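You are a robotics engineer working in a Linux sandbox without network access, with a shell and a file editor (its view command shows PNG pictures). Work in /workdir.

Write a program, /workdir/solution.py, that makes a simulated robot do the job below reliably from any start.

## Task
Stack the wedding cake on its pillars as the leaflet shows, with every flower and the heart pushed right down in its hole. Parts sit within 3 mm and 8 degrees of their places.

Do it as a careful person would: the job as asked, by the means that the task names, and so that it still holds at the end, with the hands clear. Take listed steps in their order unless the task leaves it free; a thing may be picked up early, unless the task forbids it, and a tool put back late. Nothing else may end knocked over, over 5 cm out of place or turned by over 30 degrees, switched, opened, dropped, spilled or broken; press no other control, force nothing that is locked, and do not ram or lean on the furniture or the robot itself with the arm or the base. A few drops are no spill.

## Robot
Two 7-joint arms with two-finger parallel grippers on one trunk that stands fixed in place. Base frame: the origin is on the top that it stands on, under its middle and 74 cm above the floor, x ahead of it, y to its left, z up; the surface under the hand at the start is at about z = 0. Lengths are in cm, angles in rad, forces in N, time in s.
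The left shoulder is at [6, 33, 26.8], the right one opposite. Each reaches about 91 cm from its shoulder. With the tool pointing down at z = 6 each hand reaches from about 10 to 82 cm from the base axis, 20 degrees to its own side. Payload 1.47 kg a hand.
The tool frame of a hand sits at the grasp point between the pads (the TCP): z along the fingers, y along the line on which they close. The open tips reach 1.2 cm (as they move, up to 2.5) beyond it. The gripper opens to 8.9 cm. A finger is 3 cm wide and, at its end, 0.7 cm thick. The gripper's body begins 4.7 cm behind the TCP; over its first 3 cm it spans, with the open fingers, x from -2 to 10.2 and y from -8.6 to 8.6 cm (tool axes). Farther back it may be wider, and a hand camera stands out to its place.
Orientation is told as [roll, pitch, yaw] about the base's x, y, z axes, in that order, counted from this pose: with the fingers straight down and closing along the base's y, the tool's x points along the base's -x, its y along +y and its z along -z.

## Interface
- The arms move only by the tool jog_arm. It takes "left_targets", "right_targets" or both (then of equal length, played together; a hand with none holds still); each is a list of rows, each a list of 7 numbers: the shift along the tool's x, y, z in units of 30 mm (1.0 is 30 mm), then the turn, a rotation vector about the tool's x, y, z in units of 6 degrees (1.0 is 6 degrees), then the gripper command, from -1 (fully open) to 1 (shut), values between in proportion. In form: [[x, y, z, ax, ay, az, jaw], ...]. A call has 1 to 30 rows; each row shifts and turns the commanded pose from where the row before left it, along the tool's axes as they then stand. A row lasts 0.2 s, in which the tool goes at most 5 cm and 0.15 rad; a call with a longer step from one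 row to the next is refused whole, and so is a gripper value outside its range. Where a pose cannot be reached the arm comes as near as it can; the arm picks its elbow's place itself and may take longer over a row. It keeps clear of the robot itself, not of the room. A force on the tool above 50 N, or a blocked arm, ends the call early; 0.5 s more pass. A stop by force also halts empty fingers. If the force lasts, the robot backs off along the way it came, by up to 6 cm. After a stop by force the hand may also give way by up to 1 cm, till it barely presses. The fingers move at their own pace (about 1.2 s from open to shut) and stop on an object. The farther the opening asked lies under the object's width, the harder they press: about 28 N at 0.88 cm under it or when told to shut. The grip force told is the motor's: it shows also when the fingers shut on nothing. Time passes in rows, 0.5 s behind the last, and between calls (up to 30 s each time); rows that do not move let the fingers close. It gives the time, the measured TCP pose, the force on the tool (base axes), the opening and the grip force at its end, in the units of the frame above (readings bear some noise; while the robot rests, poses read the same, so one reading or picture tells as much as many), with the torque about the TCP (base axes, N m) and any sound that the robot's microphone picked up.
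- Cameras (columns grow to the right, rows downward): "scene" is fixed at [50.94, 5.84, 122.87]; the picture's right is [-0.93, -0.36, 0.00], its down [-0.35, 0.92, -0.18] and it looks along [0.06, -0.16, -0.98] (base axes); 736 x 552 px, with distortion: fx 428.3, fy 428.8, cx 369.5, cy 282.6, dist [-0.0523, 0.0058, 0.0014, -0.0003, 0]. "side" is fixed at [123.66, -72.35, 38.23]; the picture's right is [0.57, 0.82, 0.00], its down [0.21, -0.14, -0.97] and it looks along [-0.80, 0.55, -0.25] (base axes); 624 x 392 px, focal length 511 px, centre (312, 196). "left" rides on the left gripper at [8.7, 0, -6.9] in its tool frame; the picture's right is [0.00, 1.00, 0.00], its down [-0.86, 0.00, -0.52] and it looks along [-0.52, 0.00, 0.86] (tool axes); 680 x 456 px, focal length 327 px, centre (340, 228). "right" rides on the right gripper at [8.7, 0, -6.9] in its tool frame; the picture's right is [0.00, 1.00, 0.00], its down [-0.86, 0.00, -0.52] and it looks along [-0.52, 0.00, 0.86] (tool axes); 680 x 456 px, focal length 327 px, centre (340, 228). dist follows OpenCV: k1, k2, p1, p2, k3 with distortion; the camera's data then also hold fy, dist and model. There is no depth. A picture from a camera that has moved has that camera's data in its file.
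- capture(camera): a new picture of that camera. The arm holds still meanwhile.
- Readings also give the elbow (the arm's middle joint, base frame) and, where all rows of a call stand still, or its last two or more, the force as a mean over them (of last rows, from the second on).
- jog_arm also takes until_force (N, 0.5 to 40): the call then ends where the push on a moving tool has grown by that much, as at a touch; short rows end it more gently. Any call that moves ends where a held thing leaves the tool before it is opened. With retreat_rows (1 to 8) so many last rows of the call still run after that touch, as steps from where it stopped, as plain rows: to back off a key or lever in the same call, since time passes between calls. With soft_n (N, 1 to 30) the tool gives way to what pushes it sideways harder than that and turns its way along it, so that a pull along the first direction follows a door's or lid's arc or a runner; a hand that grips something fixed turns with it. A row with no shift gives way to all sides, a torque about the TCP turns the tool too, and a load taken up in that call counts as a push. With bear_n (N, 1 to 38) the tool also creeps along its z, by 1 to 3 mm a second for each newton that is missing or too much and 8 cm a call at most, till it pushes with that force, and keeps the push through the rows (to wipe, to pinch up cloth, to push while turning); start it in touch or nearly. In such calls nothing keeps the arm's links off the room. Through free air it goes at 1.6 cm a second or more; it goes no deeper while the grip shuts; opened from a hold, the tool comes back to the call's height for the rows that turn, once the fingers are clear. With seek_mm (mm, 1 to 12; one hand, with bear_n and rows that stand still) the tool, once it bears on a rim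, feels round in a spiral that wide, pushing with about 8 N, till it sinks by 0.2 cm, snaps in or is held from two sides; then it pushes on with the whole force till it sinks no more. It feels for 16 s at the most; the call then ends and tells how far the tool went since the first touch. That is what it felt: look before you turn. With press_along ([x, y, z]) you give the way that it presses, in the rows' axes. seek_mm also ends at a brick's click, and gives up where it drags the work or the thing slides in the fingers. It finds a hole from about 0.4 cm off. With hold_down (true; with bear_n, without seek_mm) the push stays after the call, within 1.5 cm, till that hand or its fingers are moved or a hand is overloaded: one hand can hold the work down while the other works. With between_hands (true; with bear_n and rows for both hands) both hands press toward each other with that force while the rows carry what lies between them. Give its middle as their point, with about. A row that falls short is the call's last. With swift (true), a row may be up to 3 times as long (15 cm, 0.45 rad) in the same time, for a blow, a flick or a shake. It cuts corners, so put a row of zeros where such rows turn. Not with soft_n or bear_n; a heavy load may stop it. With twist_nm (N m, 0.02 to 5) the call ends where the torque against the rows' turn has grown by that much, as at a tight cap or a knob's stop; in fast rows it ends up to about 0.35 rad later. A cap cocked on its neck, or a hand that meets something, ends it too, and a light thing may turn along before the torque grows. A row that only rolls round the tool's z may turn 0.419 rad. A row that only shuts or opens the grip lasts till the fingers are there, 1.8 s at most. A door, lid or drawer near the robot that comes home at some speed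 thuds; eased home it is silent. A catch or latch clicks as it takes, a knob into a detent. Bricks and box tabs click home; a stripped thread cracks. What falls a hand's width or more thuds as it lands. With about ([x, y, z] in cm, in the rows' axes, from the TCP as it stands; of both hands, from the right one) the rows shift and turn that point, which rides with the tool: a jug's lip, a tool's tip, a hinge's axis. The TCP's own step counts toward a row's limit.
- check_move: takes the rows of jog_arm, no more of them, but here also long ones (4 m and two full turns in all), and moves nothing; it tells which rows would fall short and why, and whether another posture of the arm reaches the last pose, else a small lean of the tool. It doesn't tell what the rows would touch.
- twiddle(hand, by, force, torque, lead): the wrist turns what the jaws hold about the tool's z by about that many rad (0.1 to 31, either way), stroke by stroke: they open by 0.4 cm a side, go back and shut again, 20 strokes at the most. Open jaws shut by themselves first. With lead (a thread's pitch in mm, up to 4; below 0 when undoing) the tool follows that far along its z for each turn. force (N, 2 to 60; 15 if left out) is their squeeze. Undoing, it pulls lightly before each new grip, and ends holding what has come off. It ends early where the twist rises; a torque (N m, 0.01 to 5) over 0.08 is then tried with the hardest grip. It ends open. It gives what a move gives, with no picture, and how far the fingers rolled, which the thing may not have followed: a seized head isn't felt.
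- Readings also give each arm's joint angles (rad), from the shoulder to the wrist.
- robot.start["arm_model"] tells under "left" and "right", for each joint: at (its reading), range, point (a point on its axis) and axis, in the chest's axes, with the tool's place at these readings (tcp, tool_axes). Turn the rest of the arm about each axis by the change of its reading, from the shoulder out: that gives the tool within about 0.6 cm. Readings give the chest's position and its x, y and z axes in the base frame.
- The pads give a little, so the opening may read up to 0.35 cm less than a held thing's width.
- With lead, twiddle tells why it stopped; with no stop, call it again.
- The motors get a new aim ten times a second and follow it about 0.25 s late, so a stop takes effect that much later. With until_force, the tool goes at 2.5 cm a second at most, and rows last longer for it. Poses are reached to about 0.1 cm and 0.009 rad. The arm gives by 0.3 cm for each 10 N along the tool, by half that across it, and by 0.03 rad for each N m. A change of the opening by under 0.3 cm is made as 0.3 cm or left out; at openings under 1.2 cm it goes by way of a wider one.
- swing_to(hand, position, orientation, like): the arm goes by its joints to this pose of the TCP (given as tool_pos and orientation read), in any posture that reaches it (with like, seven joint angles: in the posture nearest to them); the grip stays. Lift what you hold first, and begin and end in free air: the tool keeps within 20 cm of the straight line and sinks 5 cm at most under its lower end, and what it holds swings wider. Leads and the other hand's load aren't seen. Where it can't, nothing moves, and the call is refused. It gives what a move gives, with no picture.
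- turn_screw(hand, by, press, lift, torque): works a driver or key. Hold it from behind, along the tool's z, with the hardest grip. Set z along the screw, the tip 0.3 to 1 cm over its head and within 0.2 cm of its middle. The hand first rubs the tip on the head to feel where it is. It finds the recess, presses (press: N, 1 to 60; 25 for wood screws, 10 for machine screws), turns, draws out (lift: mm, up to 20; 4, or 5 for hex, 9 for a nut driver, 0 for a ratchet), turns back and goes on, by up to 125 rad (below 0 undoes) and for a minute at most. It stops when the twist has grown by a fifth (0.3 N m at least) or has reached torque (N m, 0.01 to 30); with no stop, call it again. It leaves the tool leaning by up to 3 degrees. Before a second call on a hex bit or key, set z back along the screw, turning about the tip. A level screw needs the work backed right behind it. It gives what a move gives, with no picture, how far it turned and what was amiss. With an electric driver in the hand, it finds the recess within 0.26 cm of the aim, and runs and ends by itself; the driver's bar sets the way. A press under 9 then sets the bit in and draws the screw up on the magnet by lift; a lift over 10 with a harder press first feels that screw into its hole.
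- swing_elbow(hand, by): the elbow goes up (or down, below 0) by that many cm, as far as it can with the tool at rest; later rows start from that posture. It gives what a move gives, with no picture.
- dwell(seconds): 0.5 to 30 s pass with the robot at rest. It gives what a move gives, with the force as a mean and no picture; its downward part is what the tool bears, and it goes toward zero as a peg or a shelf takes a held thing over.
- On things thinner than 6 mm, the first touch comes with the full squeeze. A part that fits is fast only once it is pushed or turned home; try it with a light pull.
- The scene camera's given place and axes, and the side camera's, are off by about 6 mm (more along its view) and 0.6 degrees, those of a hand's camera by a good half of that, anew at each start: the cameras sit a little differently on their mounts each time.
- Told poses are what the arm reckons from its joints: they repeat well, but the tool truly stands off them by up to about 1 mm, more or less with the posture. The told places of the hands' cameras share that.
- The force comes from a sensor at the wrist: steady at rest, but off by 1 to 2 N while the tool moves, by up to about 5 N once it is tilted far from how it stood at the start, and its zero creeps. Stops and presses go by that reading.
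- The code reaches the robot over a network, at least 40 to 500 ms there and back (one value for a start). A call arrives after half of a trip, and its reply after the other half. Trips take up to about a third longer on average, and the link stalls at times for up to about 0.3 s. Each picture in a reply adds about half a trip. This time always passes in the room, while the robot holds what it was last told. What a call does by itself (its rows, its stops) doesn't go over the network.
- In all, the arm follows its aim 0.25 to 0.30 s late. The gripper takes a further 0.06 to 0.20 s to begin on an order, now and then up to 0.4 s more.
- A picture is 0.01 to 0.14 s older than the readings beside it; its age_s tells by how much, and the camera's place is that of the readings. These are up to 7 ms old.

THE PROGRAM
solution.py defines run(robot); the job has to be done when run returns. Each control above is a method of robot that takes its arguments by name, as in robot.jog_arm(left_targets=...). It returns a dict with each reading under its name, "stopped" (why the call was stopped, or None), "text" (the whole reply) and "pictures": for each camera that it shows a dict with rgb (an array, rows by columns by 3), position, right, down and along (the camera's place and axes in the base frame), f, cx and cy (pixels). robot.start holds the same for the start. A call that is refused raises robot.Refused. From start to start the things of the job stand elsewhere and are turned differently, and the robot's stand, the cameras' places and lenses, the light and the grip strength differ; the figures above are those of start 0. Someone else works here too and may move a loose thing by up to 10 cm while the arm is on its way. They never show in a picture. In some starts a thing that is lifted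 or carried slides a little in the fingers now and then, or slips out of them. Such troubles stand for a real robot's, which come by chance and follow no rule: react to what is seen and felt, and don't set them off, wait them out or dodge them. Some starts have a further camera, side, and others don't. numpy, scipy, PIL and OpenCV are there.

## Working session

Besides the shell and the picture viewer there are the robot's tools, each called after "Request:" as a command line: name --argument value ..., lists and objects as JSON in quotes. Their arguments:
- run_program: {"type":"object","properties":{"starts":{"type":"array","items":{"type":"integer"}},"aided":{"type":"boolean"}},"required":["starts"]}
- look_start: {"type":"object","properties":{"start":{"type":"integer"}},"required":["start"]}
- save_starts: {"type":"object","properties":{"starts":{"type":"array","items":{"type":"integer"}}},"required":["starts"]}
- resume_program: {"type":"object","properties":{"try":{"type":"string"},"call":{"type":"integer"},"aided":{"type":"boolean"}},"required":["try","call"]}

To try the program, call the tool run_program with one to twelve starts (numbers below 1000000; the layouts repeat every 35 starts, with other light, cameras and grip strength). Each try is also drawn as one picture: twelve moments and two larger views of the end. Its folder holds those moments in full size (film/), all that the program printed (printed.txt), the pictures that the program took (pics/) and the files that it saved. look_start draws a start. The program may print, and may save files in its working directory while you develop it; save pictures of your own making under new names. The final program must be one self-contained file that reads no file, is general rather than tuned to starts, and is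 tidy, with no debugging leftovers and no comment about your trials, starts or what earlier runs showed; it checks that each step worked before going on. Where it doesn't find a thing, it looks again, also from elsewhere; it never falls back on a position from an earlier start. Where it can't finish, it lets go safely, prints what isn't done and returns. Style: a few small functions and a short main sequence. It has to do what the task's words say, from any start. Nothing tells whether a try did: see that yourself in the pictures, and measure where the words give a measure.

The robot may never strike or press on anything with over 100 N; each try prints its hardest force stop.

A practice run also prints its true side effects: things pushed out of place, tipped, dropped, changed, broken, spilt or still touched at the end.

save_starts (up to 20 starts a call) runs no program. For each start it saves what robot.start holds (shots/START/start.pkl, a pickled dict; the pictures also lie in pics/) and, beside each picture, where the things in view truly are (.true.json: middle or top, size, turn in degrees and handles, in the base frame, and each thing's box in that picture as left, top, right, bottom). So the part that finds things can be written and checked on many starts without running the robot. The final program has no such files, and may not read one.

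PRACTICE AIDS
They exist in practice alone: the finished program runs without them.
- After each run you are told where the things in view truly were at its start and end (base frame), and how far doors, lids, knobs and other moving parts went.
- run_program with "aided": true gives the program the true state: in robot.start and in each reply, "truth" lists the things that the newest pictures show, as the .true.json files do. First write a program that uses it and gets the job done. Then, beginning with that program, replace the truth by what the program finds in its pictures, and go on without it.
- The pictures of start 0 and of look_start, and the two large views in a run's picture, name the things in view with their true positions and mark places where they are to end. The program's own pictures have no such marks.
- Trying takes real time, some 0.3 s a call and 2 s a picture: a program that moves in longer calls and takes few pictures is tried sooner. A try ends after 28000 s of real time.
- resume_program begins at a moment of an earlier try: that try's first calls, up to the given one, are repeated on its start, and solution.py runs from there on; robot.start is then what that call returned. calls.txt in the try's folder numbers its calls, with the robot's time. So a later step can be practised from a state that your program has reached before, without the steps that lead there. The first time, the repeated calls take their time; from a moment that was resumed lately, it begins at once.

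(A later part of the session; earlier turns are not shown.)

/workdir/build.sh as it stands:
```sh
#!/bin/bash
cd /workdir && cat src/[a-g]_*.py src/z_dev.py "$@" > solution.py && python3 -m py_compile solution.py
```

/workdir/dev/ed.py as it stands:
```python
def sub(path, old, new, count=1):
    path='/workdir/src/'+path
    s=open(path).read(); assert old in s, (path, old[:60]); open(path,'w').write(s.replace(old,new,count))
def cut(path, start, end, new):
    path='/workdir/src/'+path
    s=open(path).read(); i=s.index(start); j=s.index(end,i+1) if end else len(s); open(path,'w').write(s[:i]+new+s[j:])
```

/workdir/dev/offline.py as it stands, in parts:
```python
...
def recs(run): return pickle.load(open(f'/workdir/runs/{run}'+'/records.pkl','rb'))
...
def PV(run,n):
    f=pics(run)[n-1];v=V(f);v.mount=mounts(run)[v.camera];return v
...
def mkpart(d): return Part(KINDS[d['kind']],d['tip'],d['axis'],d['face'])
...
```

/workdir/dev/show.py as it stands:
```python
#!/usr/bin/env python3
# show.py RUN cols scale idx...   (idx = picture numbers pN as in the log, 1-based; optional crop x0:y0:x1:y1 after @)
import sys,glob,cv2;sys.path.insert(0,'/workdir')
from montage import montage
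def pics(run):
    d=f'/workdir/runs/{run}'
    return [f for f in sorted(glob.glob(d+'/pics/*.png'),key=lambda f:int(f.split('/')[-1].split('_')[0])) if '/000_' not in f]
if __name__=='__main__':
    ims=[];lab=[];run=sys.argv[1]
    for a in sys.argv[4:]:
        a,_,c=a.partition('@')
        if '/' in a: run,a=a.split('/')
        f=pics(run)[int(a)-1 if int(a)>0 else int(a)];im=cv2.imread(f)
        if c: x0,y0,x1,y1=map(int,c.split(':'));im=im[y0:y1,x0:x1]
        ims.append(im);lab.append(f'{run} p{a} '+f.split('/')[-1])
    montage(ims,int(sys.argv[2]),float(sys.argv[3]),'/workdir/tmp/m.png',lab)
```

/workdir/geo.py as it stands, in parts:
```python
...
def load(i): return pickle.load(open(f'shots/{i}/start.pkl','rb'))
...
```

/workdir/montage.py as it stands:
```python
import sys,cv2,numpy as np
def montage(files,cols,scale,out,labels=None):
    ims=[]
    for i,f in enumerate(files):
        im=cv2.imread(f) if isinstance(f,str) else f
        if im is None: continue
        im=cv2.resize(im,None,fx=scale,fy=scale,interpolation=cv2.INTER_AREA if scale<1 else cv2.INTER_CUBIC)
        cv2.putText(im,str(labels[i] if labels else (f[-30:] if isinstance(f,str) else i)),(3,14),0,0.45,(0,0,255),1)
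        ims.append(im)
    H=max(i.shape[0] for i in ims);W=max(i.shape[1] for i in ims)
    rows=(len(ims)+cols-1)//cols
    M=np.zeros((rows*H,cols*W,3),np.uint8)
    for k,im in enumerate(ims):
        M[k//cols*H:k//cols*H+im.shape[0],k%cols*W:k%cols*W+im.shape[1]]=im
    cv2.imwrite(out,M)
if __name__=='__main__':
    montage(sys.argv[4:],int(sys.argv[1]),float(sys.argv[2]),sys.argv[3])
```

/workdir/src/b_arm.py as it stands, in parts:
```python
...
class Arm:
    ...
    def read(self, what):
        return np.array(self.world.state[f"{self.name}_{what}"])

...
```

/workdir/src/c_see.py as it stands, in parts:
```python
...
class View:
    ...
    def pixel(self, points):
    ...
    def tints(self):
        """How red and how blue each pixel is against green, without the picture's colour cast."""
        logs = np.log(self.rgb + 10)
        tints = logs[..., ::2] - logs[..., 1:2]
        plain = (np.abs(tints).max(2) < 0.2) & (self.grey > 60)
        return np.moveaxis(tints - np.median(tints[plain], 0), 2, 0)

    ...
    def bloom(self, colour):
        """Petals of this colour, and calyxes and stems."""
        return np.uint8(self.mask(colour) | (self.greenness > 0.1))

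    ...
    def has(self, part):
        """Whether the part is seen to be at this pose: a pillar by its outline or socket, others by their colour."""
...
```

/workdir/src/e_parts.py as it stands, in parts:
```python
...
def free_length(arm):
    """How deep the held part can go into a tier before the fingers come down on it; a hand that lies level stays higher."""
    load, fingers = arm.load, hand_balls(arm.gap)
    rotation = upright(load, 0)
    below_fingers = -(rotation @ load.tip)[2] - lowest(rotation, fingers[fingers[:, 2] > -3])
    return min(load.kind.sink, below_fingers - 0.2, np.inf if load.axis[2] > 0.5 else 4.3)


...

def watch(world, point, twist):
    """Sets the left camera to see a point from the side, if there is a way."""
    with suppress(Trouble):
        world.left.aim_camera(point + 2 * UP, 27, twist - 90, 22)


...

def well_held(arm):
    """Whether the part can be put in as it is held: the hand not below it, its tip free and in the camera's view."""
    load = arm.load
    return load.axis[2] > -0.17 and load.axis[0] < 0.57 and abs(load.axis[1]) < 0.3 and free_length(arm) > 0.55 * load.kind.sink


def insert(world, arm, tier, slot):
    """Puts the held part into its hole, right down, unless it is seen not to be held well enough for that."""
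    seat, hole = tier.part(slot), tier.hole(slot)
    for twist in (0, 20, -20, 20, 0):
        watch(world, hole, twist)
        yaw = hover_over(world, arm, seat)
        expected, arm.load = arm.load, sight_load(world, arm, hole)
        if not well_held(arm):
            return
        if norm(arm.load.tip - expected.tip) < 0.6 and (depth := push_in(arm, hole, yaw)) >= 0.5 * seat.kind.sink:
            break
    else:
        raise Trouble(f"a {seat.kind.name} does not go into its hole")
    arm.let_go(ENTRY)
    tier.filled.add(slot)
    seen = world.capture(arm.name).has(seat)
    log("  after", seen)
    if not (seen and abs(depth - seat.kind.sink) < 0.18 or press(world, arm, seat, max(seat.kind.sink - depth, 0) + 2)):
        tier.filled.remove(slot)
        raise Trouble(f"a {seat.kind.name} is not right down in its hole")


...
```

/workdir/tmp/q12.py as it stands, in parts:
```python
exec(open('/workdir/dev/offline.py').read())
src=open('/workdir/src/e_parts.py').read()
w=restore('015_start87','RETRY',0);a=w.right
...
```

View /workdir/tmp/m.png

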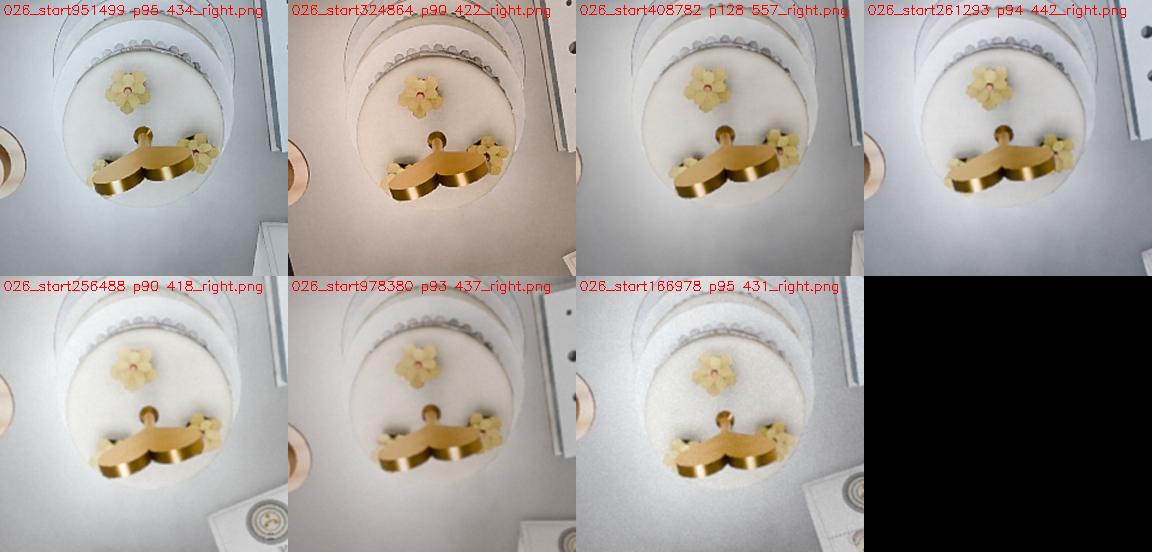

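```bash
cd /workdir && cat > tmp/e1.py <<'E'
import sys;sys.path.insert(0,'dev')
from ed import sub,cut
sub('e_parts.py','''        if not well_held(arm):
            return
        if norm''','''        if not tip_free(arm):
            return
        if norm''')
cut('e_parts.py','def well_held','def insert','''def tip_free(arm):
    """Whether the held part can go in so far that it stands when it is let go."""
    return free_length(arm) > 0.55 * arm.load.kind.sink


def well_held(arm):
    """Whether the part can be put in as it is held: the hand not below it, its tip free and in the camera's view."""
    axis = arm.load.axis
    return axis[2] > -0.17 and axis[0] < 0.57 and abs(axis[1]) < 0.3 and tip_free(arm)


''')
sub('e_parts.py','unless it is seen not to be held well enough for that.','unless its tip is seen not to be free.')
E
python3 tmp/e1.py && ./build.sh && cat dev/mock_strays.py | head -30; cat tmp/q6.py; time python3 dev/mock.py 4 13 | cut -c1-300
```

```text
import sys
args=sys.argv[1:];sys.argv=['x'];__name__='m'
exec(open('/workdir/dev/mock.py').read())
def stage(kind,keep):
    def main(robot):
        w=World(robot);survey(w);b,m,t=w.tiers;order=[(b,RED),(b,LONG),(m,PURPLE),(m,SHORT),(t,DAISY),(t,HEART)]
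        for tier,k in order:
            if k in(PURPLE,DAISY):
                below=w.tiers[w.tiers.index(tier)-1];w.fixed.append(solid(tier.base,0,4,tier.radius*.8));tier.base=np.array([*b.base[:2],below.part(5).along(0)[2]]);tier.yaw=b.yaw
            if k is kind: break
            tier.filled|=set(tier.slots_for(k));w.rack.filled-=set(w.rack.slots_for(k))
        slots=sorted(tier.slots_for(kind),key=lambda s:tier.hole(s)[1]);keep_=0;tier.slots_for=lambda k:[slots[keep_]]
        r=robot
        for n in ('left','right'):
            arm=getattr(w,n);at=arm.shoulder+[34,-arm.side*3,12];r.q[n]=arm.chain.postures(at[None],tool(180)[None],arm.side)[0][0]
        w.call('dwell',seconds=0);watch(w,tier.base+tier.height*UP);robot.t=0
        try: fill(w,tier,kind)
        except Trouble as e: log('TROUBLE',e)
    return main
rng=np.random.default_rng(int(args[1]) if len(args)>1 else 0)
cases={'real':[(4,15,83.15,-19.2,-107),(7,15,84.3,-24.1,-147),(7,15,84,-24.5,-135),(8,15,77,-18.9,-117),(10,15,79.6,-26.2,-122),(17,15,82.1,-25,-116),(21,15,77.1,-19.1,13),(24,15,73.9,-16.8,-103),(28,15,75.6,-17.8,-167),(21,15,57.2,-10.7,'up'),(10,15,71,-24,'up'),(17,15,73.1,-17.5,'up')],
 'lying':[(int(rng.integers(35)),15,*p,int(d)) for p in((81.4,-26.2),(78,-20),(74,-14)) for d in range(0,360,45)],
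 'inv':[(1,15,80,-24,'inv'),(5,15,76,-17,'inv'),(15,15,78,-20,'inv'),(18,15,77,-22,'inv'),(11,11,72.6,-7.8,'inv'),(17,11,70,-8,'inv'),(32,11,74.6,-9,'inv'),(33,11,72,-8,'inv'),(21,11,66,-8,'inv')],
 'up':[(2,7,62.4,-44,'up'),(27,7,62,-44,'up'),(22,11,62,-44,'up'),(22,11,52.2,-21.5,'up'),(9,15,77,-20,'up'),(10,15,74,-22,'up'),(26,15,81,-26,'up')],
 'red':[(int(rng.integers(35)),7,*p,int(d)) for p in((60,-46),(68,-8),(36,-20)) for d in range(0,360,90)],
 'pillar':[(int(rng.integers(35)),s,*p,int(d)) for s in (1,0) for p in((68,-6),(34,-20)) for d in range(0,360,90)]+[(0,12,68,-8,d) for d in range(0,360,90)]}[args[0]]
for n,(i,slot,x,y,how) in enumerate(cases):
    lines,r,t=mock(i,[(slot,x,y,how)],stage(RACK_SLOTS[slot][0],n))
    print((i,slot,x,y,how),f'sim {r.t:.0f} cpu {t:.0f}',r.notes[:2],' | '.join(l.split('cost')[-1][:75].replace('RETRY Trouble','').replace('the right hand has','').replace('   ',' ') if 'CRASH' not in l else l for l in lines if any(k in l for k in('RETRY','TROUBLE','CRASH','unusable','before','laid','push'))).replace('False [0 0 0]',''),flush=True)
import sys;sys.argv=sys.argv[:1]+sys.argv[1:]
src=open('/workdir/dev/mock.py').read().split("if __name__")[0]
src=src.replace("s.notes.append(f'short {n} {p.round()}')","s.notes.append(f'{s.t:.0f}s short {n} {p.round()} err {norm(s.pose(n)[0]-p):.2f} q {q[0].round(2)}')")
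exec(src)
def only_stack(r):
    w=World(r);b,m,t=w.tiers
    try:
        survey(w)
        for lo,hi in((b,m),(m,t)):
            lo.filled=set(range(6));watch(w,lo.hole(5));w.rack.filled-=set(w.rack.slots_for(lo.slots[0][0])+w.rack.slots_for(lo.slots[3][0]));remeasure(w,lo,w.right)
            stack(w,hi,lo)
    except Trouble as e:
        import traceback;log('TROUBLE',traceback.format_exc()[-400:])
for i in map(int,sys.argv[1:]):
    lines,r,t=mock(i,main=only_stack)
    print(i,round(r.least,1),[l.split('spin')[1] for l in lines if 'carry' in l and 'spin' in l],[l for l in lines if 'order' in l],r.notes[:1],r.notes[-1:],[l for l in lines if 'TROUBLE' in l or 'CRASH' in l],flush=True)
4 sim 617 cpu 32 least 6.6 [] []
13 sim 602 cpu 30 least 5.8 [] []
real	1m2.258s
user	0m59.332s
sys	0m3.034s
```

```bash
cd /workdir && (timeout 560 python3 tmp/q6.py $(seq 0 17) > tmp/o1.txt &); timeout 560 python3 tmp/q6.py $(seq 18 34) > tmp/o2.txt; sleep 15; cat tmp/o1.txt tmp/o2.txt | sed 's/np.float64//g' | awk '{printf "%s %s ", $1,$2; n=split($0,a,"\\] \\[\\]"); print substr($0,length($0)-30)}' | cut -c1-80 | grep -v "\[\] \[\] \[\] \[\]$"; wc -l tmp/o1.txt tmp/o2.txt
```

```text
0 20.5 itional argument: \'twist\'\n']
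1 20.4 itional argument: \'twist\'\n']
2 17.0 itional argument: \'twist\'\n']
3 17.4 itional argument: \'twist\'\n']
4 19.7 itional argument: \'twist\'\n']
5 19.3 itional argument: \'twist\'\n']
6 18.6 itional argument: \'twist\'\n']
7 18.2 itional argument: \'twist\'\n']
8 20.2 itional argument: \'twist\'\n']
9 19.3 itional argument: \'twist\'\n']
10 17.6 itional argument: \'twist\'\n']
11 18.0 itional argument: \'twist\'\n']
12 17.7 itional argument: \'twist\'\n']
13 18.3 itional argument: \'twist\'\n']
14 20.5 itional argument: \'twist\'\n']
15 21.1 itional argument: \'twist\'\n']
16 15.1 itional argument: \'twist\'\n']
17 18.0 itional argument: \'twist\'\n']
18 13.8 itional argument: \'twist\'\n']
19 20.2 itional argument: \'twist\'\n']
20 18.3 itional argument: \'twist\'\n']
21 17.8 itional argument: \'twist\'\n']
22 18.3 itional argument: \'twist\'\n']
23 19.1 itional argument: \'twist\'\n']
24 17.8 itional argument: \'twist\'\n']
25 19.1 itional argument: \'twist\'\n']
26 19.3 itional argument: \'twist\'\n']
27 18.8 itional argument: \'twist\'\n']
28 19.8 itional argument: \'twist\'\n']
29 15.1 itional argument: \'twist\'\n']
30 15.6 itional argument: \'twist\'\n']
31 15.9 itional argument: \'twist\'\n']
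32 18.1 itional argument: \'twist\'\n']
33 17.2 itional argument: \'twist\'\n']
34 20.4 itional argument: \'twist\'\n']
   18 tmp/o1.txt
   17 tmp/o2.txt
   35 total
```

```bash
cd /workdir && python3 - <<'E'
import sys;sys.path.insert(0,'dev')
from ed import sub
sub('e_parts.py','def watch(world, point, twist):','def watch(world, point, twist=0):')
E
./build.sh; (timeout 560 python3 tmp/q6.py $(seq 0 17) > tmp/o1.txt &); timeout 560 python3 tmp/q6.py $(seq 18 34) > tmp/o2.txt; sleep 15; cat tmp/o1.txt tmp/o2.txt | grep -v "\[\] \[\] \[\] \[\]$" | cut -c1-400; wc -l tmp/o1.txt tmp/o2.txt; head -3 tmp/o1.txt
```

```text
3 3.1 [' 80.0 [(0.0, 1.2, [14.0, 0.0], 0.26, 14.5), (170.0, 2.4, [14.0, 12.0], 0.56, 5.7)]', ' 80.0 [(50.0, 0.4, [-20.0, 0.0], 0.38, 6.7), (230.0, 0.2, [20.0, 0.0], 0.38, 10.2)]'] ['72s   other order'] [] [] []
  17 tmp/o1.txt
  17 tmp/o2.txt
  34 total
0 6.9 [' -4.0 [(15.0, 1.3, [-16.0, 12.0], 0.64, 10.7), (195.0, 1.8, [14.0, 0.0], 0.26, 6.3)]', ' -4.0 [(55.0, 0.6, [-25.0, 0.0], 0.5, 7.3), (235.0, 1.0, [14.0, 0.0], 0.23, 6.2)]'] [] [] [] []
1 7.2 [' -6.0 [(40.0, 0.4, [-20.0, 0.0], 0.41, 8.0), (235.0, 2.3, [-16.0, 12.0], 0.64, 10.2)]', ' -6.0 [(50.0, 0.8, [-20.0, 0.0], 0.38, 6.9), (230.0, 2.0, [-20.0, 12.0], 0.81, 11.0)]'] [] [] [] []
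2 6.6 [' 2.0 [(40.0, 0.5, [-20.0, 0.0], 0.41, 9.9), (220.0, 0.8, [14.0, 0.0], 0.26, 5.8)]', ' 2.0 [(45.0, 0.3, [-20.0, 0.0], 0.38, 8.0), (225.0, 0.5, [20.0, 0.0], 0.38, 6.6)]'] [] [] [] []
```

Request:
run_program --starts '[370263,581190,674840,736130,307722,201816,672534,758291]'

```text
start 370263: the program ran to its end; ended at 775 s after 399 calls; force stops 0; side effects: none; picture: runs/027_start370263/film.png
truly, at the start (base frame, cm): bottom cake tier middle [45.9, -6.3, 4.4], turned 134.0 degrees; large sugar rose middle [69.4, -36.6, 3.6], turned 135.0 degrees; large sugar rose middle [65.2, -32.4, 3.6], turned 135.0 degrees; large sugar rose middle [61.0, -28.1, 3.6], turned 135.0 degrees; long cake pillar middle [65.5, -40.6, 7.4], turned 135.0 degrees; long cake pillar middle [61.2, -36.3, 7.4], turned 135.0 degrees; long cake pillar middle [57.0, -32.1, 7.4], turned 135.0 degrees; middle cake tier middle [24.5, 6.3, 7.0], turned 134.0 degrees; small sugar rose middle [74.6, -8.8, 2.2], turned 45.0 degrees; small sugar rose middle [69.2, -28.4, 3.4], turned 135.0 degrees; small sugar rose middle [64.9, -24.2, 3.4], turned 135.0 degrees; short cake pillar middle [60.7, -19.9, 6.6], turned 135.0 degrees; short cake pillar middle [56.7, -23.9, 6.6], turned 135.0 degrees; short cake pillar middle [52.7, -27.9, 6.6], turned 135.0 degrees; top cake tier middle [27.2, 26.4, 6.7], turned 134.0 degrees; yellow sugar daisy middle [77.4, -28.7, 3.2], turned 135.0 degrees
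truly, at the end (base frame, cm): bottom cake tier middle [45.9, -6.3, 4.4], turned 134.0 degrees; large sugar rose middle [51.3, -1.0, 8.7], turned 137.0 degrees; large sugar rose middle [38.7, -4.2, 8.7], turned 137.0 degrees; large sugar rose middle [47.7, -13.5, 8.7], turned 135.0 degrees; long cake pillar middle [44.4, -0.5, 7.7], turned 136.0 degrees; long cake pillar middle [51.7, -7.9, 7.7], turned 136.0 degrees; long cake pillar middle [41.6, -10.5, 7.8], turned 136.0 degrees; middle cake tier middle [45.9, -6.2, 17.3], turned 134.0 degrees; small sugar rose middle [47.2, -11.3, 21.0], turned -145.0 degrees; small sugar rose middle [49.6, -2.6, 21.0], turned 140.0 degrees; small sugar rose middle [40.9, -4.8, 21.0], turned 135.0 degrees; short cake pillar middle [44.8, -2.0, 20.4], turned 135.0 degrees; short cake pillar middle [50.0, -7.3, 20.4], turned 150.0 degrees; short cake pillar middle [42.8, -9.2, 20.4], turned 150.0 degrees; top cake tier middle [46.0, -6.2, 28.8], turned 134.0 degrees; yellow sugar daisy middle [48.2, -4.1, 32.0], turned 138.0 degrees
[399|p94|775s|53m] end

start 581190: the program ran to its end; ended at 683 s after 399 calls; force stops 0; side effects: none; picture: runs/027_start581190/film.png
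truly, at the start (base frame, cm): bottom cake tier middle [44.1, -7.8, 4.4], turned -138.0 degrees; large sugar rose middle [69.4, -36.6, 3.6], turned 135.0 degrees; large sugar rose middle [65.2, -32.4, 3.6], turned 135.0 degrees; large sugar rose middle [61.0, -28.1, 3.6], turned 135.0 degrees; long cake pillar middle [65.5, -40.6, 7.4], turned 135.0 degrees; long cake pillar middle [61.2, -36.3, 7.4], turned 135.0 degrees; long cake pillar middle [57.0, -32.1, 7.4], turned 135.0 degrees; middle cake tier middle [20.6, 8.7, 7.0], turned 132.0 degrees; small sugar rose middle [73.4, -32.7, 3.4], turned 135.0 degrees; small sugar rose middle [69.2, -28.4, 3.4], turned 135.0 degrees; small sugar rose middle [64.9, -24.2, 3.4], turned 135.0 degrees; short cake pillar middle [60.7, -19.9, 6.6], turned 135.0 degrees; short cake pillar middle [56.7, -23.9, 6.6], turned 135.0 degrees; short cake pillar middle [52.7, -27.9, 6.6], turned 135.0 degrees; top cake tier middle [24.2, 28.7, 6.7], turned 132.0 degrees; yellow sugar daisy middle [77.4, -28.7, 3.2], turned 135.0 degrees
truly, at the end (base frame, cm): bottom cake tier middle [44.1, -7.8, 4.4], turned -139.0 degrees; large sugar rose middle [39.2, -2.2, 8.7], turned 135.0 degrees; large sugar rose middle [51.5, -6.3, 8.7], turned 136.0 degrees; large sugar rose middle [41.7, -14.9, 8.7], turned 135.0 degrees; long cake pillar middle [46.0, -2.2, 7.7], turned 135.0 degrees; long cake pillar middle [38.2, -9.0, 7.7], turned 135.0 degrees; long cake pillar middle [48.1, -12.4, 7.7], turned 137.0 degrees; middle cake tier middle [44.1, -7.8, 17.3], turned 101.0 degrees; small sugar rose middle [40.6, -4.0, 21.0], turned 136.0 degrees; small sugar rose middle [49.2, -6.8, 21.0], turned 135.0 degrees; small sugar rose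 middle [42.3, -12.8, 21.0], turned 135.0 degrees; short cake pillar middle [45.5, -3.7, 20.4], turned 119.0 degrees; short cake pillar middle [39.9, -8.6, 20.4], turned 119.0 degrees; short cake pillar middle [46.9, -11.1, 20.4], turned 119.0 degrees; top cake tier middle [44.1, -7.8, 28.8], turned -139.0 degrees; yellow sugar daisy middle [42.0, -5.5, 32.0], turned 142.0 degrees
[396|p94|683s|50m] end

start 674840: the program ran to its end; ended at 718 s after 418 calls; force stops 0; side effects: none; picture: runs/027_start674840/film.png
truly, at the start (base frame, cm): bottom cake tier middle [49.3, -6.2, 4.4], turned 135.0 degrees; large sugar rose middle [69.4, -36.6, 3.6], turned 135.0 degrees; large sugar rose middle [65.2, -32.4, 3.6], turned 135.0 degrees; large sugar rose middle [61.0, -28.1, 3.6], turned 135.0 degrees; long cake pillar middle [65.5, -40.6, 7.4], turned 135.0 degrees; long cake pillar middle [61.2, -36.3, 7.4], turned 135.0 degrees; long cake pillar middle [57.0, -32.1, 7.4], turned 135.0 degrees; middle cake tier middle [22.4, 6.8, 7.0], turned 135.0 degrees; small sugar rose middle [73.4, -32.7, 3.4], turned 135.0 degrees; small sugar rose middle [69.2, -28.4, 3.4], turned 135.0 degrees; small sugar rose middle [64.9, -24.2, 3.4], turned 135.0 degrees; short cake pillar middle [60.7, -19.9, 6.6], turned 135.0 degrees; short cake pillar middle [56.7, -23.9, 6.6], turned 135.0 degrees; short cake pillar middle [52.7, -27.9, 6.6], turned 135.0 degrees; top cake tier middle [24.7, 27.0, 6.7], turned 135.0 degrees; yellow sugar daisy middle [80.1, -19.7, 2.0], turned -129.0 degrees
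truly, at the end (base frame, cm): bottom cake tier middle [49.3, -6.2, 4.4], turned 135.0 degrees; large sugar rose middle [54.6, -0.9, 8.7], turned 135.0 degrees; large sugar rose middle [42.1, -4.2, 8.7], turned 135.0 degrees; large sugar rose middle [51.2, -13.4, 8.7], turned 142.0 degrees; long cake pillar middle [47.7, -0.4, 7.7], turned 135.0 degrees; long cake pillar middle [55.0, -7.7, 7.7], turned 135.0 degrees; long cake pillar middle [45.0, -10.4, 7.7], turned 135.0 degrees; middle cake tier middle [49.3, -6.2, 17.3], turned 135.0 degrees; small sugar rose middle [53.0, -2.6, 21.0], turned 136.0 degrees; small sugar rose middle [44.3, -4.8, 21.0], turned 135.0 degrees; small sugar rose middle [50.6, -11.2, 21.0], turned 136.0 degrees; short cake pillar middle [48.2, -2.0, 20.4], turned 136.0 degrees; short cake pillar middle [53.5, -7.3, 20.4], turned 150.0 degrees; short cake pillar middle [46.3, -9.3, 20.4], turned 150.0 degrees; top cake tier middle [49.3, -6.2, 28.8], turned 135.0 degrees; yellow sugar daisy middle [50.1, -9.2, 32.0], turned 169.0 degrees
[416|p98|718s|49m] end

start 736130: the program ran to its end; ended at 603 s after 387 calls; force stops 0; side effects: none; picture: runs/027_start736130/film.png
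truly, at the start (base frame, cm): bottom cake tier middle [43.9, -11.8, 4.4], turned 134.0 degrees; large sugar rose middle [65.9, -40.2, 3.6], turned 135.0 degrees; large sugar rose middle [61.7, -35.9, 3.6], turned 135.0 degrees; large sugar rose middle [57.4, -31.7, 3.6], turned 135.0 degrees; long cake pillar middle [61.9, -44.1, 7.4], turned 135.0 degrees; long cake pillar middle [57.7, -39.9, 7.4], turned 135.0 degrees; long cake pillar middle [53.5, -35.6, 7.4], turned 135.0 degrees; middle cake tier middle [20.7, 2.7, 7.0], turned 136.0 degrees; small sugar rose middle [69.9, -36.2, 3.4], turned 135.0 degrees; small sugar rose middle [65.6, -32.0, 3.4], turned 135.0 degrees; small sugar rose middle [61.4, -27.7, 3.4], turned 135.0 degrees; short cake pillar middle [57.1, -23.5, 6.6], turned 135.0 degrees; short cake pillar middle [53.2, -27.4, 6.6], turned 135.0 degrees; short cake pillar middle [49.2, -31.4, 6.6], turned 135.0 degrees; top cake tier middle [22.8, 22.9, 6.7], turned 136.0 degrees; yellow sugar daisy middle [79.0, -27.4, 0.8], turned 20.0 degrees
truly, at the end (base frame, cm): bottom cake tier middle [43.9, -11.8, 4.4], turned 134.0 degrees; large sugar rose middle [49.3, -6.5, 8.7], turned 144.0 degrees; large sugar rose middle [36.7, -9.7, 8.7], turned 136.0 degrees; large sugar rose middle [45.8, -19.0, 8.7], turned 135.0 degrees; long cake pillar middle [42.4, -5.9, 7.7], turned 136.0 degrees; long cake pillar middle [49.7, -13.3, 7.7], turned 128.0 degrees; long cake pillar middle [39.6, -16.0, 7.8], turned 136.0 degrees; middle cake tier middle [43.9, -11.7, 17.3], turned 135.0 degrees; small sugar rose middle [47.6, -8.0, 21.0], turned 140.0 degrees; small sugar rose middle [38.9, -10.3, 21.0], turned 136.0 degrees; small sugar rose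 middle [45.2, -16.7, 21.0], turned 143.0 degrees; short cake pillar middle [42.8, -7.5, 20.4], turned 135.0 degrees; short cake pillar middle [48.0, -12.8, 20.4], turned 150.0 degrees; short cake pillar middle [40.8, -14.7, 20.4], turned 150.0 degrees; top cake tier middle [43.9, -11.7, 28.8], turned 134.0 degrees; yellow sugar daisy middle [44.7, -14.7, 32.0], turned -3.0 degrees
[386|p93|603s|44m] end

start 307722: the program ran to its end; ended at 727 s after 390 calls; force stops 0; side effects: none; picture: runs/027_start307722/film.png
truly, at the start (base frame, cm): bottom cake tier middle [49.2, -3.5, 4.4], turned 138.0 degrees; large sugar rose middle [62.4, -44.0, 2.4], turned -38.0 degrees; large sugar rose middle [65.2, -32.4, 3.6], turned 135.0 degrees; large sugar rose middle [61.0, -28.1, 3.6], turned 135.0 degrees; long cake pillar middle [65.5, -40.6, 7.4], turned 135.0 degrees; long cake pillar middle [61.2, -36.3, 7.4], turned 135.0 degrees; long cake pillar middle [57.0, -32.1, 7.4], turned 135.0 degrees; middle cake tier middle [24.1, 7.3, 7.0], turned 136.0 degrees; small sugar rose middle [73.4, -32.7, 3.4], turned 135.0 degrees; small sugar rose middle [69.2, -28.4, 3.4], turned 135.0 degrees; small sugar rose middle [64.9, -24.2, 3.4], turned 135.0 degrees; short cake pillar middle [60.7, -19.9, 6.6], turned 135.0 degrees; short cake pillar middle [56.7, -23.9, 6.6], turned 135.0 degrees; short cake pillar middle [52.8, -27.9, 6.6], turned 135.0 degrees; top cake tier middle [26.1, 27.5, 6.7], turned 136.0 degrees; yellow sugar daisy middle [77.4, -28.7, 3.2], turned 135.0 degrees
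truly, at the end (base frame, cm): bottom cake tier middle [49.2, -3.4, 4.4], turned 138.0 degrees; large sugar rose middle [51.6, -10.5, 8.7], turned 97.0 degrees; large sugar rose middle [54.2, 2.2, 8.7], turned 139.0 degrees; large sugar rose middle [41.8, -1.9, 8.7], turned 136.0 degrees; long cake pillar middle [47.4, 2.2, 7.7], turned 134.0 degrees; long cake pillar middle [55.1, -4.7, 7.7], turned 134.0 degrees; long cake pillar middle [45.2, -7.9, 7.7], turned 135.0 degrees; middle cake tier middle [49.3, -3.5, 17.3], turned 138.0 degrees; small sugar rose middle [52.8, 0.4, 21.0], turned 135.0 degrees; small sugar rose middle [44.2, -2.4, 21.0], turned 137.0 degrees; small sugar rose middle [50.9, -8.4, 21.0], turned 137.0 degrees; short cake pillar middle [47.9, 0.6, 20.4], turned 149.0 degrees; short cake pillar middle [53.5, -4.4, 20.4], turned 150.0 degrees; short cake pillar middle [46.4, -6.7, 20.4], turned 150.0 degrees; top cake tier middle [49.3, -3.5, 28.8], turned 138.0 degrees; yellow sugar daisy middle [51.3, -1.1, 32.0], turned 136.0 degrees
[40|p18|79s|5m] RETRY Trouble('a large rose is not where it was')
[390|p96|726s|49m] end

start 201816: the program ran to its end; ended at 615 s after 349 calls; force stops 0; side effects: none; picture: runs/027_start201816/film.png
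truly, at the start (base frame, cm): bottom cake tier middle [47.3, -5.9, 4.4], turned -130.0 degrees; large sugar rose middle [69.4, -36.6, 3.6], turned 135.0 degrees; large sugar rose middle [65.2, -32.4, 3.6], turned 135.0 degrees; large sugar rose middle [61.0, -28.1, 3.6], turned 135.0 degrees; long cake pillar middle [65.5, -40.6, 7.4], turned 135.0 degrees; long cake pillar middle [61.2, -36.3, 7.4], turned 135.0 degrees; long cake pillar middle [57.0, -32.1, 7.4], turned 135.0 degrees; middle cake tier middle [24.1, 7.4, 7.0], turned 136.0 degrees; small sugar rose middle [73.4, -32.7, 3.4], turned 135.0 degrees; small sugar rose middle [69.2, -28.4, 3.4], turned 135.0 degrees; small sugar rose middle [64.9, -24.2, 3.4], turned 135.0 degrees; short cake pillar middle [60.7, -19.9, 6.6], turned 135.0 degrees; short cake pillar middle [56.7, -23.9, 6.6], turned 135.0 degrees; short cake pillar middle [52.7, -27.9, 6.6], turned 135.0 degrees; top cake tier middle [26.0, 27.6, 6.7], turned 136.0 degrees; yellow sugar daisy middle [77.4, -28.7, 3.2], turned 135.0 degrees
truly, at the end (base frame, cm): bottom cake tier middle [47.3, -5.9, 4.4], turned -130.0 degrees; large sugar rose middle [41.5, -1.1, 8.7], turned 137.0 degrees; large sugar rose middle [54.4, -3.3, 8.7], turned 135.0 degrees; large sugar rose middle [46.0, -13.2, 8.7], turned 136.0 degrees; long cake pillar middle [48.4, 0.0, 7.7], turned 134.0 degrees; long cake pillar middle [41.6, -7.9, 7.7], turned 134.0 degrees; long cake pillar middle [51.9, -9.8, 7.7], turned 134.0 degrees; middle cake tier middle [47.3, -5.8, 17.3], turned 110.0 degrees; small sugar rose middle [43.3, -2.5, 21.0], turned 138.0 degrees; small sugar rose middle [52.2, -4.1, 21.0], turned 135.0 degrees; small sugar rose middle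 [46.3, -11.0, 21.0], turned 135.0 degrees; short cake pillar middle [48.0, -1.6, 20.4], turned 135.0 degrees; short cake pillar middle [43.2, -7.3, 20.4], turned 122.0 degrees; short cake pillar middle [50.5, -8.6, 20.4], turned 135.0 degrees; top cake tier middle [47.3, -5.8, 28.8], turned 110.0 degrees; yellow sugar daisy middle [44.9, -3.8, 32.0], turned 136.0 degrees
[349|p85|615s|45m] end

start 672534: the program ran to its end; ended at 600 s after 378 calls; force stops 0; side effects: none; picture: runs/027_start672534/film.png
truly, at the start (base frame, cm): bottom cake tier middle [44.6, -10.1, 4.4], turned 136.0 degrees; large sugar rose middle [69.4, -36.6, 3.6], turned 135.0 degrees; large sugar rose middle [65.2, -32.4, 3.6], turned 135.0 degrees; large sugar rose middle [61.0, -28.1, 3.6], turned 135.0 degrees; long cake pillar middle [65.5, -40.6, 7.4], turned 135.0 degrees; long cake pillar middle [61.2, -36.3, 7.4], turned 135.0 degrees; long cake pillar middle [57.0, -32.1, 7.4], turned 135.0 degrees; middle cake tier middle [22.2, 7.5, 7.0], turned 134.0 degrees; small sugar rose middle [73.4, -32.7, 3.4], turned 135.0 degrees; small sugar rose middle [69.2, -28.4, 3.4], turned 135.0 degrees; small sugar rose middle [64.9, -24.2, 3.4], turned 135.0 degrees; short cake pillar middle [60.7, -19.9, 6.6], turned 135.0 degrees; short cake pillar middle [56.7, -23.9, 6.6], turned 135.0 degrees; short cake pillar middle [52.7, -27.9, 6.6], turned 135.0 degrees; top cake tier middle [24.9, 27.6, 6.7], turned 134.0 degrees; yellow sugar daisy middle [77.4, -28.7, 3.2], turned 135.0 degrees
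truly, at the end (base frame, cm): bottom cake tier middle [44.6, -10.1, 4.4], turned 136.0 degrees; large sugar rose middle [49.8, -4.7, 8.7], turned 134.0 degrees; large sugar rose middle [37.4, -8.3, 8.7], turned 135.0 degrees; large sugar rose middle [46.7, -17.3, 8.7], turned 135.0 degrees; long cake pillar middle [42.9, -4.3, 7.7], turned 133.0 degrees; long cake pillar middle [50.5, -11.5, 7.8], turned 134.0 degrees; long cake pillar middle [40.5, -14.4, 7.7], turned 134.0 degrees; middle cake tier middle [44.6, -10.0, 17.3], turned 136.0 degrees; small sugar rose middle [48.2, -6.3, 21.0], turned 135.0 degrees; small sugar rose middle [39.5, -8.8, 21.0], turned 135.0 degrees; small sugar rose middle [46.0, -15.0, 21.0], turned 135.0 degrees; short cake pillar middle [43.4, -5.9, 20.4], turned 135.0 degrees; short cake pillar middle [48.8, -11.0, 20.4], turned 149.0 degrees; short cake pillar middle [41.6, -13.2, 20.4], turned 151.0 degrees; top cake tier middle [44.5, -10.0, 28.8], turned 136.0 degrees; yellow sugar daisy middle [46.7, -7.8, 32.0], turned 137.0 degrees
[378|p90|600s|44m] end

start 758291: the program ran to its end; ended at 550 s after 360 calls; force stops 0; side effects: none; picture: runs/027_start758291/film.png
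truly, at the start (base frame, cm): bottom cake tier middle [41.5, -11.5, 4.4], turned 131.0 degrees; large sugar rose middle [65.9, -40.2, 3.6], turned 135.0 degrees; large sugar rose middle [61.7, -35.9, 3.6], turned 135.0 degrees; large sugar rose middle [57.4, -31.7, 3.6], turned 135.0 degrees; long cake pillar middle [61.9, -44.1, 7.4], turned 135.0 degrees; long cake pillar middle [57.7, -39.9, 7.4], turned 135.0 degrees; long cake pillar middle [53.5, -35.6, 7.4], turned 135.0 degrees; middle cake tier middle [19.9, 3.4, 7.0], turned 139.0 degrees; small sugar rose middle [69.9, -36.2, 3.4], turned 135.0 degrees; small sugar rose middle [65.6, -32.0, 3.4], turned 135.0 degrees; small sugar rose middle [61.4, -27.7, 3.4], turned 135.0 degrees; short cake pillar middle [57.1, -23.5, 6.6], turned 135.0 degrees; short cake pillar middle [53.2, -27.4, 6.6], turned 135.0 degrees; short cake pillar middle [49.2, -31.4, 6.6], turned 135.0 degrees; top cake tier middle [20.8, 23.6, 6.7], turned 139.0 degrees; yellow sugar daisy middle [73.8, -32.2, 3.2], turned 135.0 degrees
truly, at the end (base frame, cm): bottom cake tier middle [41.5, -11.5, 4.4], turned 131.0 degrees; large sugar rose middle [47.2, -6.6, 8.7], turned 138.0 degrees; large sugar rose middle [34.5, -9.0, 8.7], turned 136.0 degrees; large sugar rose middle [42.9, -18.8, 8.7], turned 136.0 degrees; long cake pillar middle [40.4, -5.6, 7.7], turned 136.0 degrees; long cake pillar middle [47.2, -13.5, 7.8], turned 135.0 degrees; long cake pillar middle [37.0, -15.4, 7.7], turned 135.0 degrees; middle cake tier middle [41.5, -11.4, 17.3], turned 131.0 degrees; small sugar rose middle [45.4, -8.1, 21.0], turned 142.0 degrees; small sugar rose middle [36.6, -9.8, 21.0], turned 141.0 degrees; small sugar rose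 middle [42.5, -16.6, 21.0], turned 142.0 degrees; short cake pillar middle [40.7, -7.2, 20.4], turned 135.0 degrees; short cake pillar middle [45.6, -12.8, 20.4], turned 148.0 degrees; short cake pillar middle [38.3, -14.2, 20.4], turned 122.0 degrees; top cake tier middle [41.5, -11.5, 28.8], turned 131.0 degrees; yellow sugar daisy middle [43.8, -9.4, 32.0], turned 138.0 degrees
[360|p85|550s|40m] end
```

```bash
cd /workdir; head -22 runs/027_start307722/log.txt | cut -c1-200; python3 dev/show.py 027_start370263 4 1.2 94@220:110:460:340 027_start581190/94@220:110:460:340 027_start674840/98@220:110:460:340 027_start736130/93@220:110:460:340 027_start307722/96@220:110:460:340 027_start201816/85@220:110:460:340 027_start672534/90@220:110:460:340 027_start758291/85@220:110:460:340; grep -h "STOPPED\|SOUND\|CREEP\|proud\|REFUSED" runs/027*/log.txt | cut -c1-150 | sed 's/^\[[^]]*\]//' | sort | uniq -c | sort -rn | head -40
```

```text
[11|p5|19s|1m] leaflet 3 403 slope 1.72 width 40.0 top 28.6 -126.0
[25|p12|49s|3m] survey [(65.2, -28.31, 135.1), (49.37, -3.44, 18.4), (24.11, 7.39, 16.4), (26.1, 27.57, 16.1)] {7}
[28|p13|57s|4m] spotted
[30|p14|60s|4m] spotted ('red', 63.0, -44.0, 4.0)
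[36|p17|72s|4m]   stem large rose [ 62.46 -44.01   3.66] [ 0.01 -0.07 -1.  ] 0.36
[36|p17|72s|4m] examine large rose (array([ 62.46, -44.01,   3.85]), array([-0., -0., -1.]))
[40|p18|79s|5m] before pick large rose seen False cost 0.12 axis [0. 0. 1.] z [ 0.  0. -1.]
[40|p18|79s|5m] RETRY Trouble('a large rose is not where it was')
[46|p20|90s|5m] stock [0, 1, 2, 3, 4, 5, 6, 8, 9, 10, 11, 12, 13, 14, 15] [] [ 65.2 -28.4] [49.4 -3.4]
[53|p23|104s|6m]   stem large rose [ 62.47 -44.     3.65] [ 0.01 -0.07 -1.  ] 0.49
[53|p23|104s|6m] examine large rose (array([ 62.47, -44.  ,   3.85]), array([-0., -0., -1.]))
[58|p24|114s|6m] before pick large rose seen True cost 1.58 axis [0.21 0.   0.98] z [ 0.15  0.15 -0.98]
[60|p24|120s|7m]   gripped 3.35 16.5 [-0.2 -0.5 -0.1]
[65|p25|130s|8m]   view right 0 1 None
[66|p26|130s|8m]   view left 0 2 1.0
[66|p26|130s|8m] sight large rose tip [ 0.18 -0.09 -0.15] head [ 0.07  0.   -0.12] gap 3.35
[68|p26|135s|8m]   push 3 depth 2.26 of 2.29 False [-0.4 -0.2  1.3] 3.35
[71|p27|139s|8m]   after True
[74|p28|144s|9m] before pick large rose seen True cost 0.0 axis [0. 0. 1.] z [ 0.  0. -1.]
[76|p28|150s|9m]   gripped 3.35 16.0 [-0.3 -0.2  0.2]
[81|p29|158s|10m]   view right 0 1 None
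[82|p30|158s|10m]   view left 0 2 1.0
      2  REFUSED swing_to  (it found no way there; nothing moved) [48.6 -9.5 37.6] [ 0.81 -0.11  0.01  2.71  0.64 -1.08 -0.31]
      2  REFUSED swing_to  (it found no way there; nothing moved) [ 41.3 -10.7  56.6] [ 1.19 -0.3   0.03  2.11  1.53 -1.22 -1.33]
      2    press 4 proud 0.06
      2    press 4 proud 0.03
      2    press 4 proud -0.03
      2    press 4 proud -0.01
      1  REFUSED swing_to  (it found no way there; nothing moved) [ 61.  -10.4  41.1] [ 0.54 -0.1   0.02  2.26  0.75 -0.31 -0.47]
      1  REFUSED swing_to  (it found no way there; nothing moved) [ 44.7 -25.9  43.8] [ 0.56 -0.56  0.04  2.95  0.69 -1.04 -0.35]
      1    press 4 proud 0.13
      1    press 4 proud 0.1
      1    press 4 proud 0.08
      1    press 4 proud 0.05
      1    press 4 proud 0.0
      1    press 4 proud -0.04
```

View /workdir/tmp/m.png

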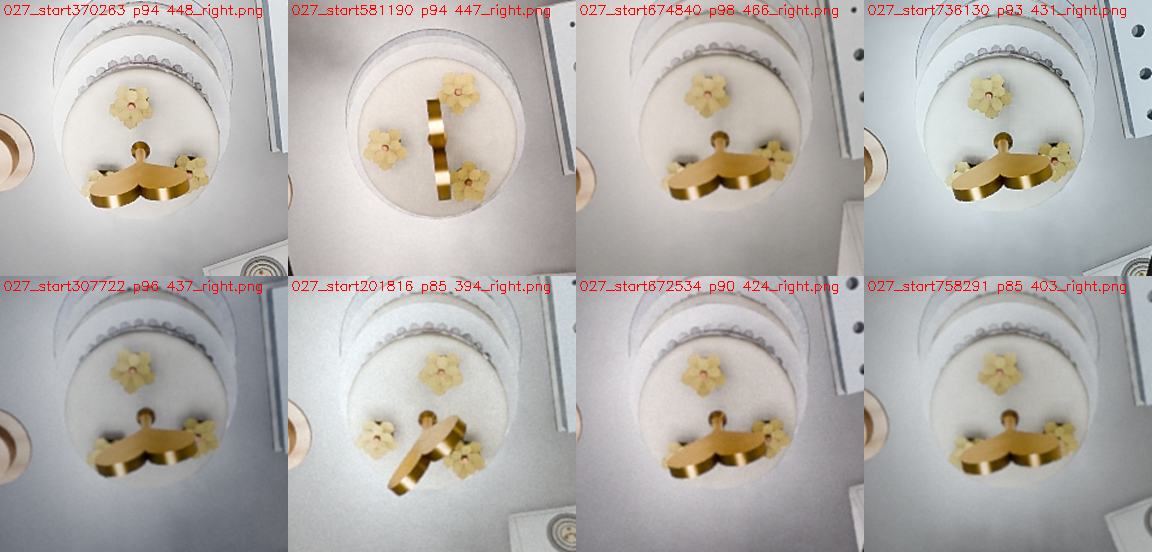

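```bash
cd /workdir && cat > tmp/z8.py <<'E'
exec(open('/workdir/dev/offline.py').read())
run='027_start307722';ims=[];lab=[]
for n,w,r in recs(run):
    if w[0]=='before pick' and n in(18,24,28):
        v=PV(run,n);p=mkpart(r['part']);print(n,v.pixel(p.head),v.has(p),v.rgb[tuple(v.pixel(p.head).round().astype(int)[::-1])],v.tints[:,int(v.pixel(p.head)[1]),int(v.pixel(p.head)[0])])
        im=np.ascontiguousarray(v.picture['rgb'][...,::-1]).copy();cv2.circle(im,tuple(v.pixel(p.head).round().astype(int)),3,(0,255,0),-1)
        ims+=[im];lab+=[str(n)]
for n in (18,24,28):
    v=PV(run,n);ims.append(cv2.cvtColor(v.bloom('red')*255,cv2.COLOR_GRAY2BGR));lab.append('')
montage(ims,3,.7,'/workdir/tmp/m.png',lab)
E
python3 tmp/z8.py
```

```text
18 [336.15864707 246.0175285 ] False [117.1859  124.27232 133.58331] [-0.02374744  0.01316786]
24 [340.18831674 232.00602644] True [21.309784   1.9560105  5.7131443] [0.9929309  0.21954441]
28 [338.17785433 248.81007649] True [13.959745   2.0233672  4.2394595] [ 0.57350063 -0.03941107]
```

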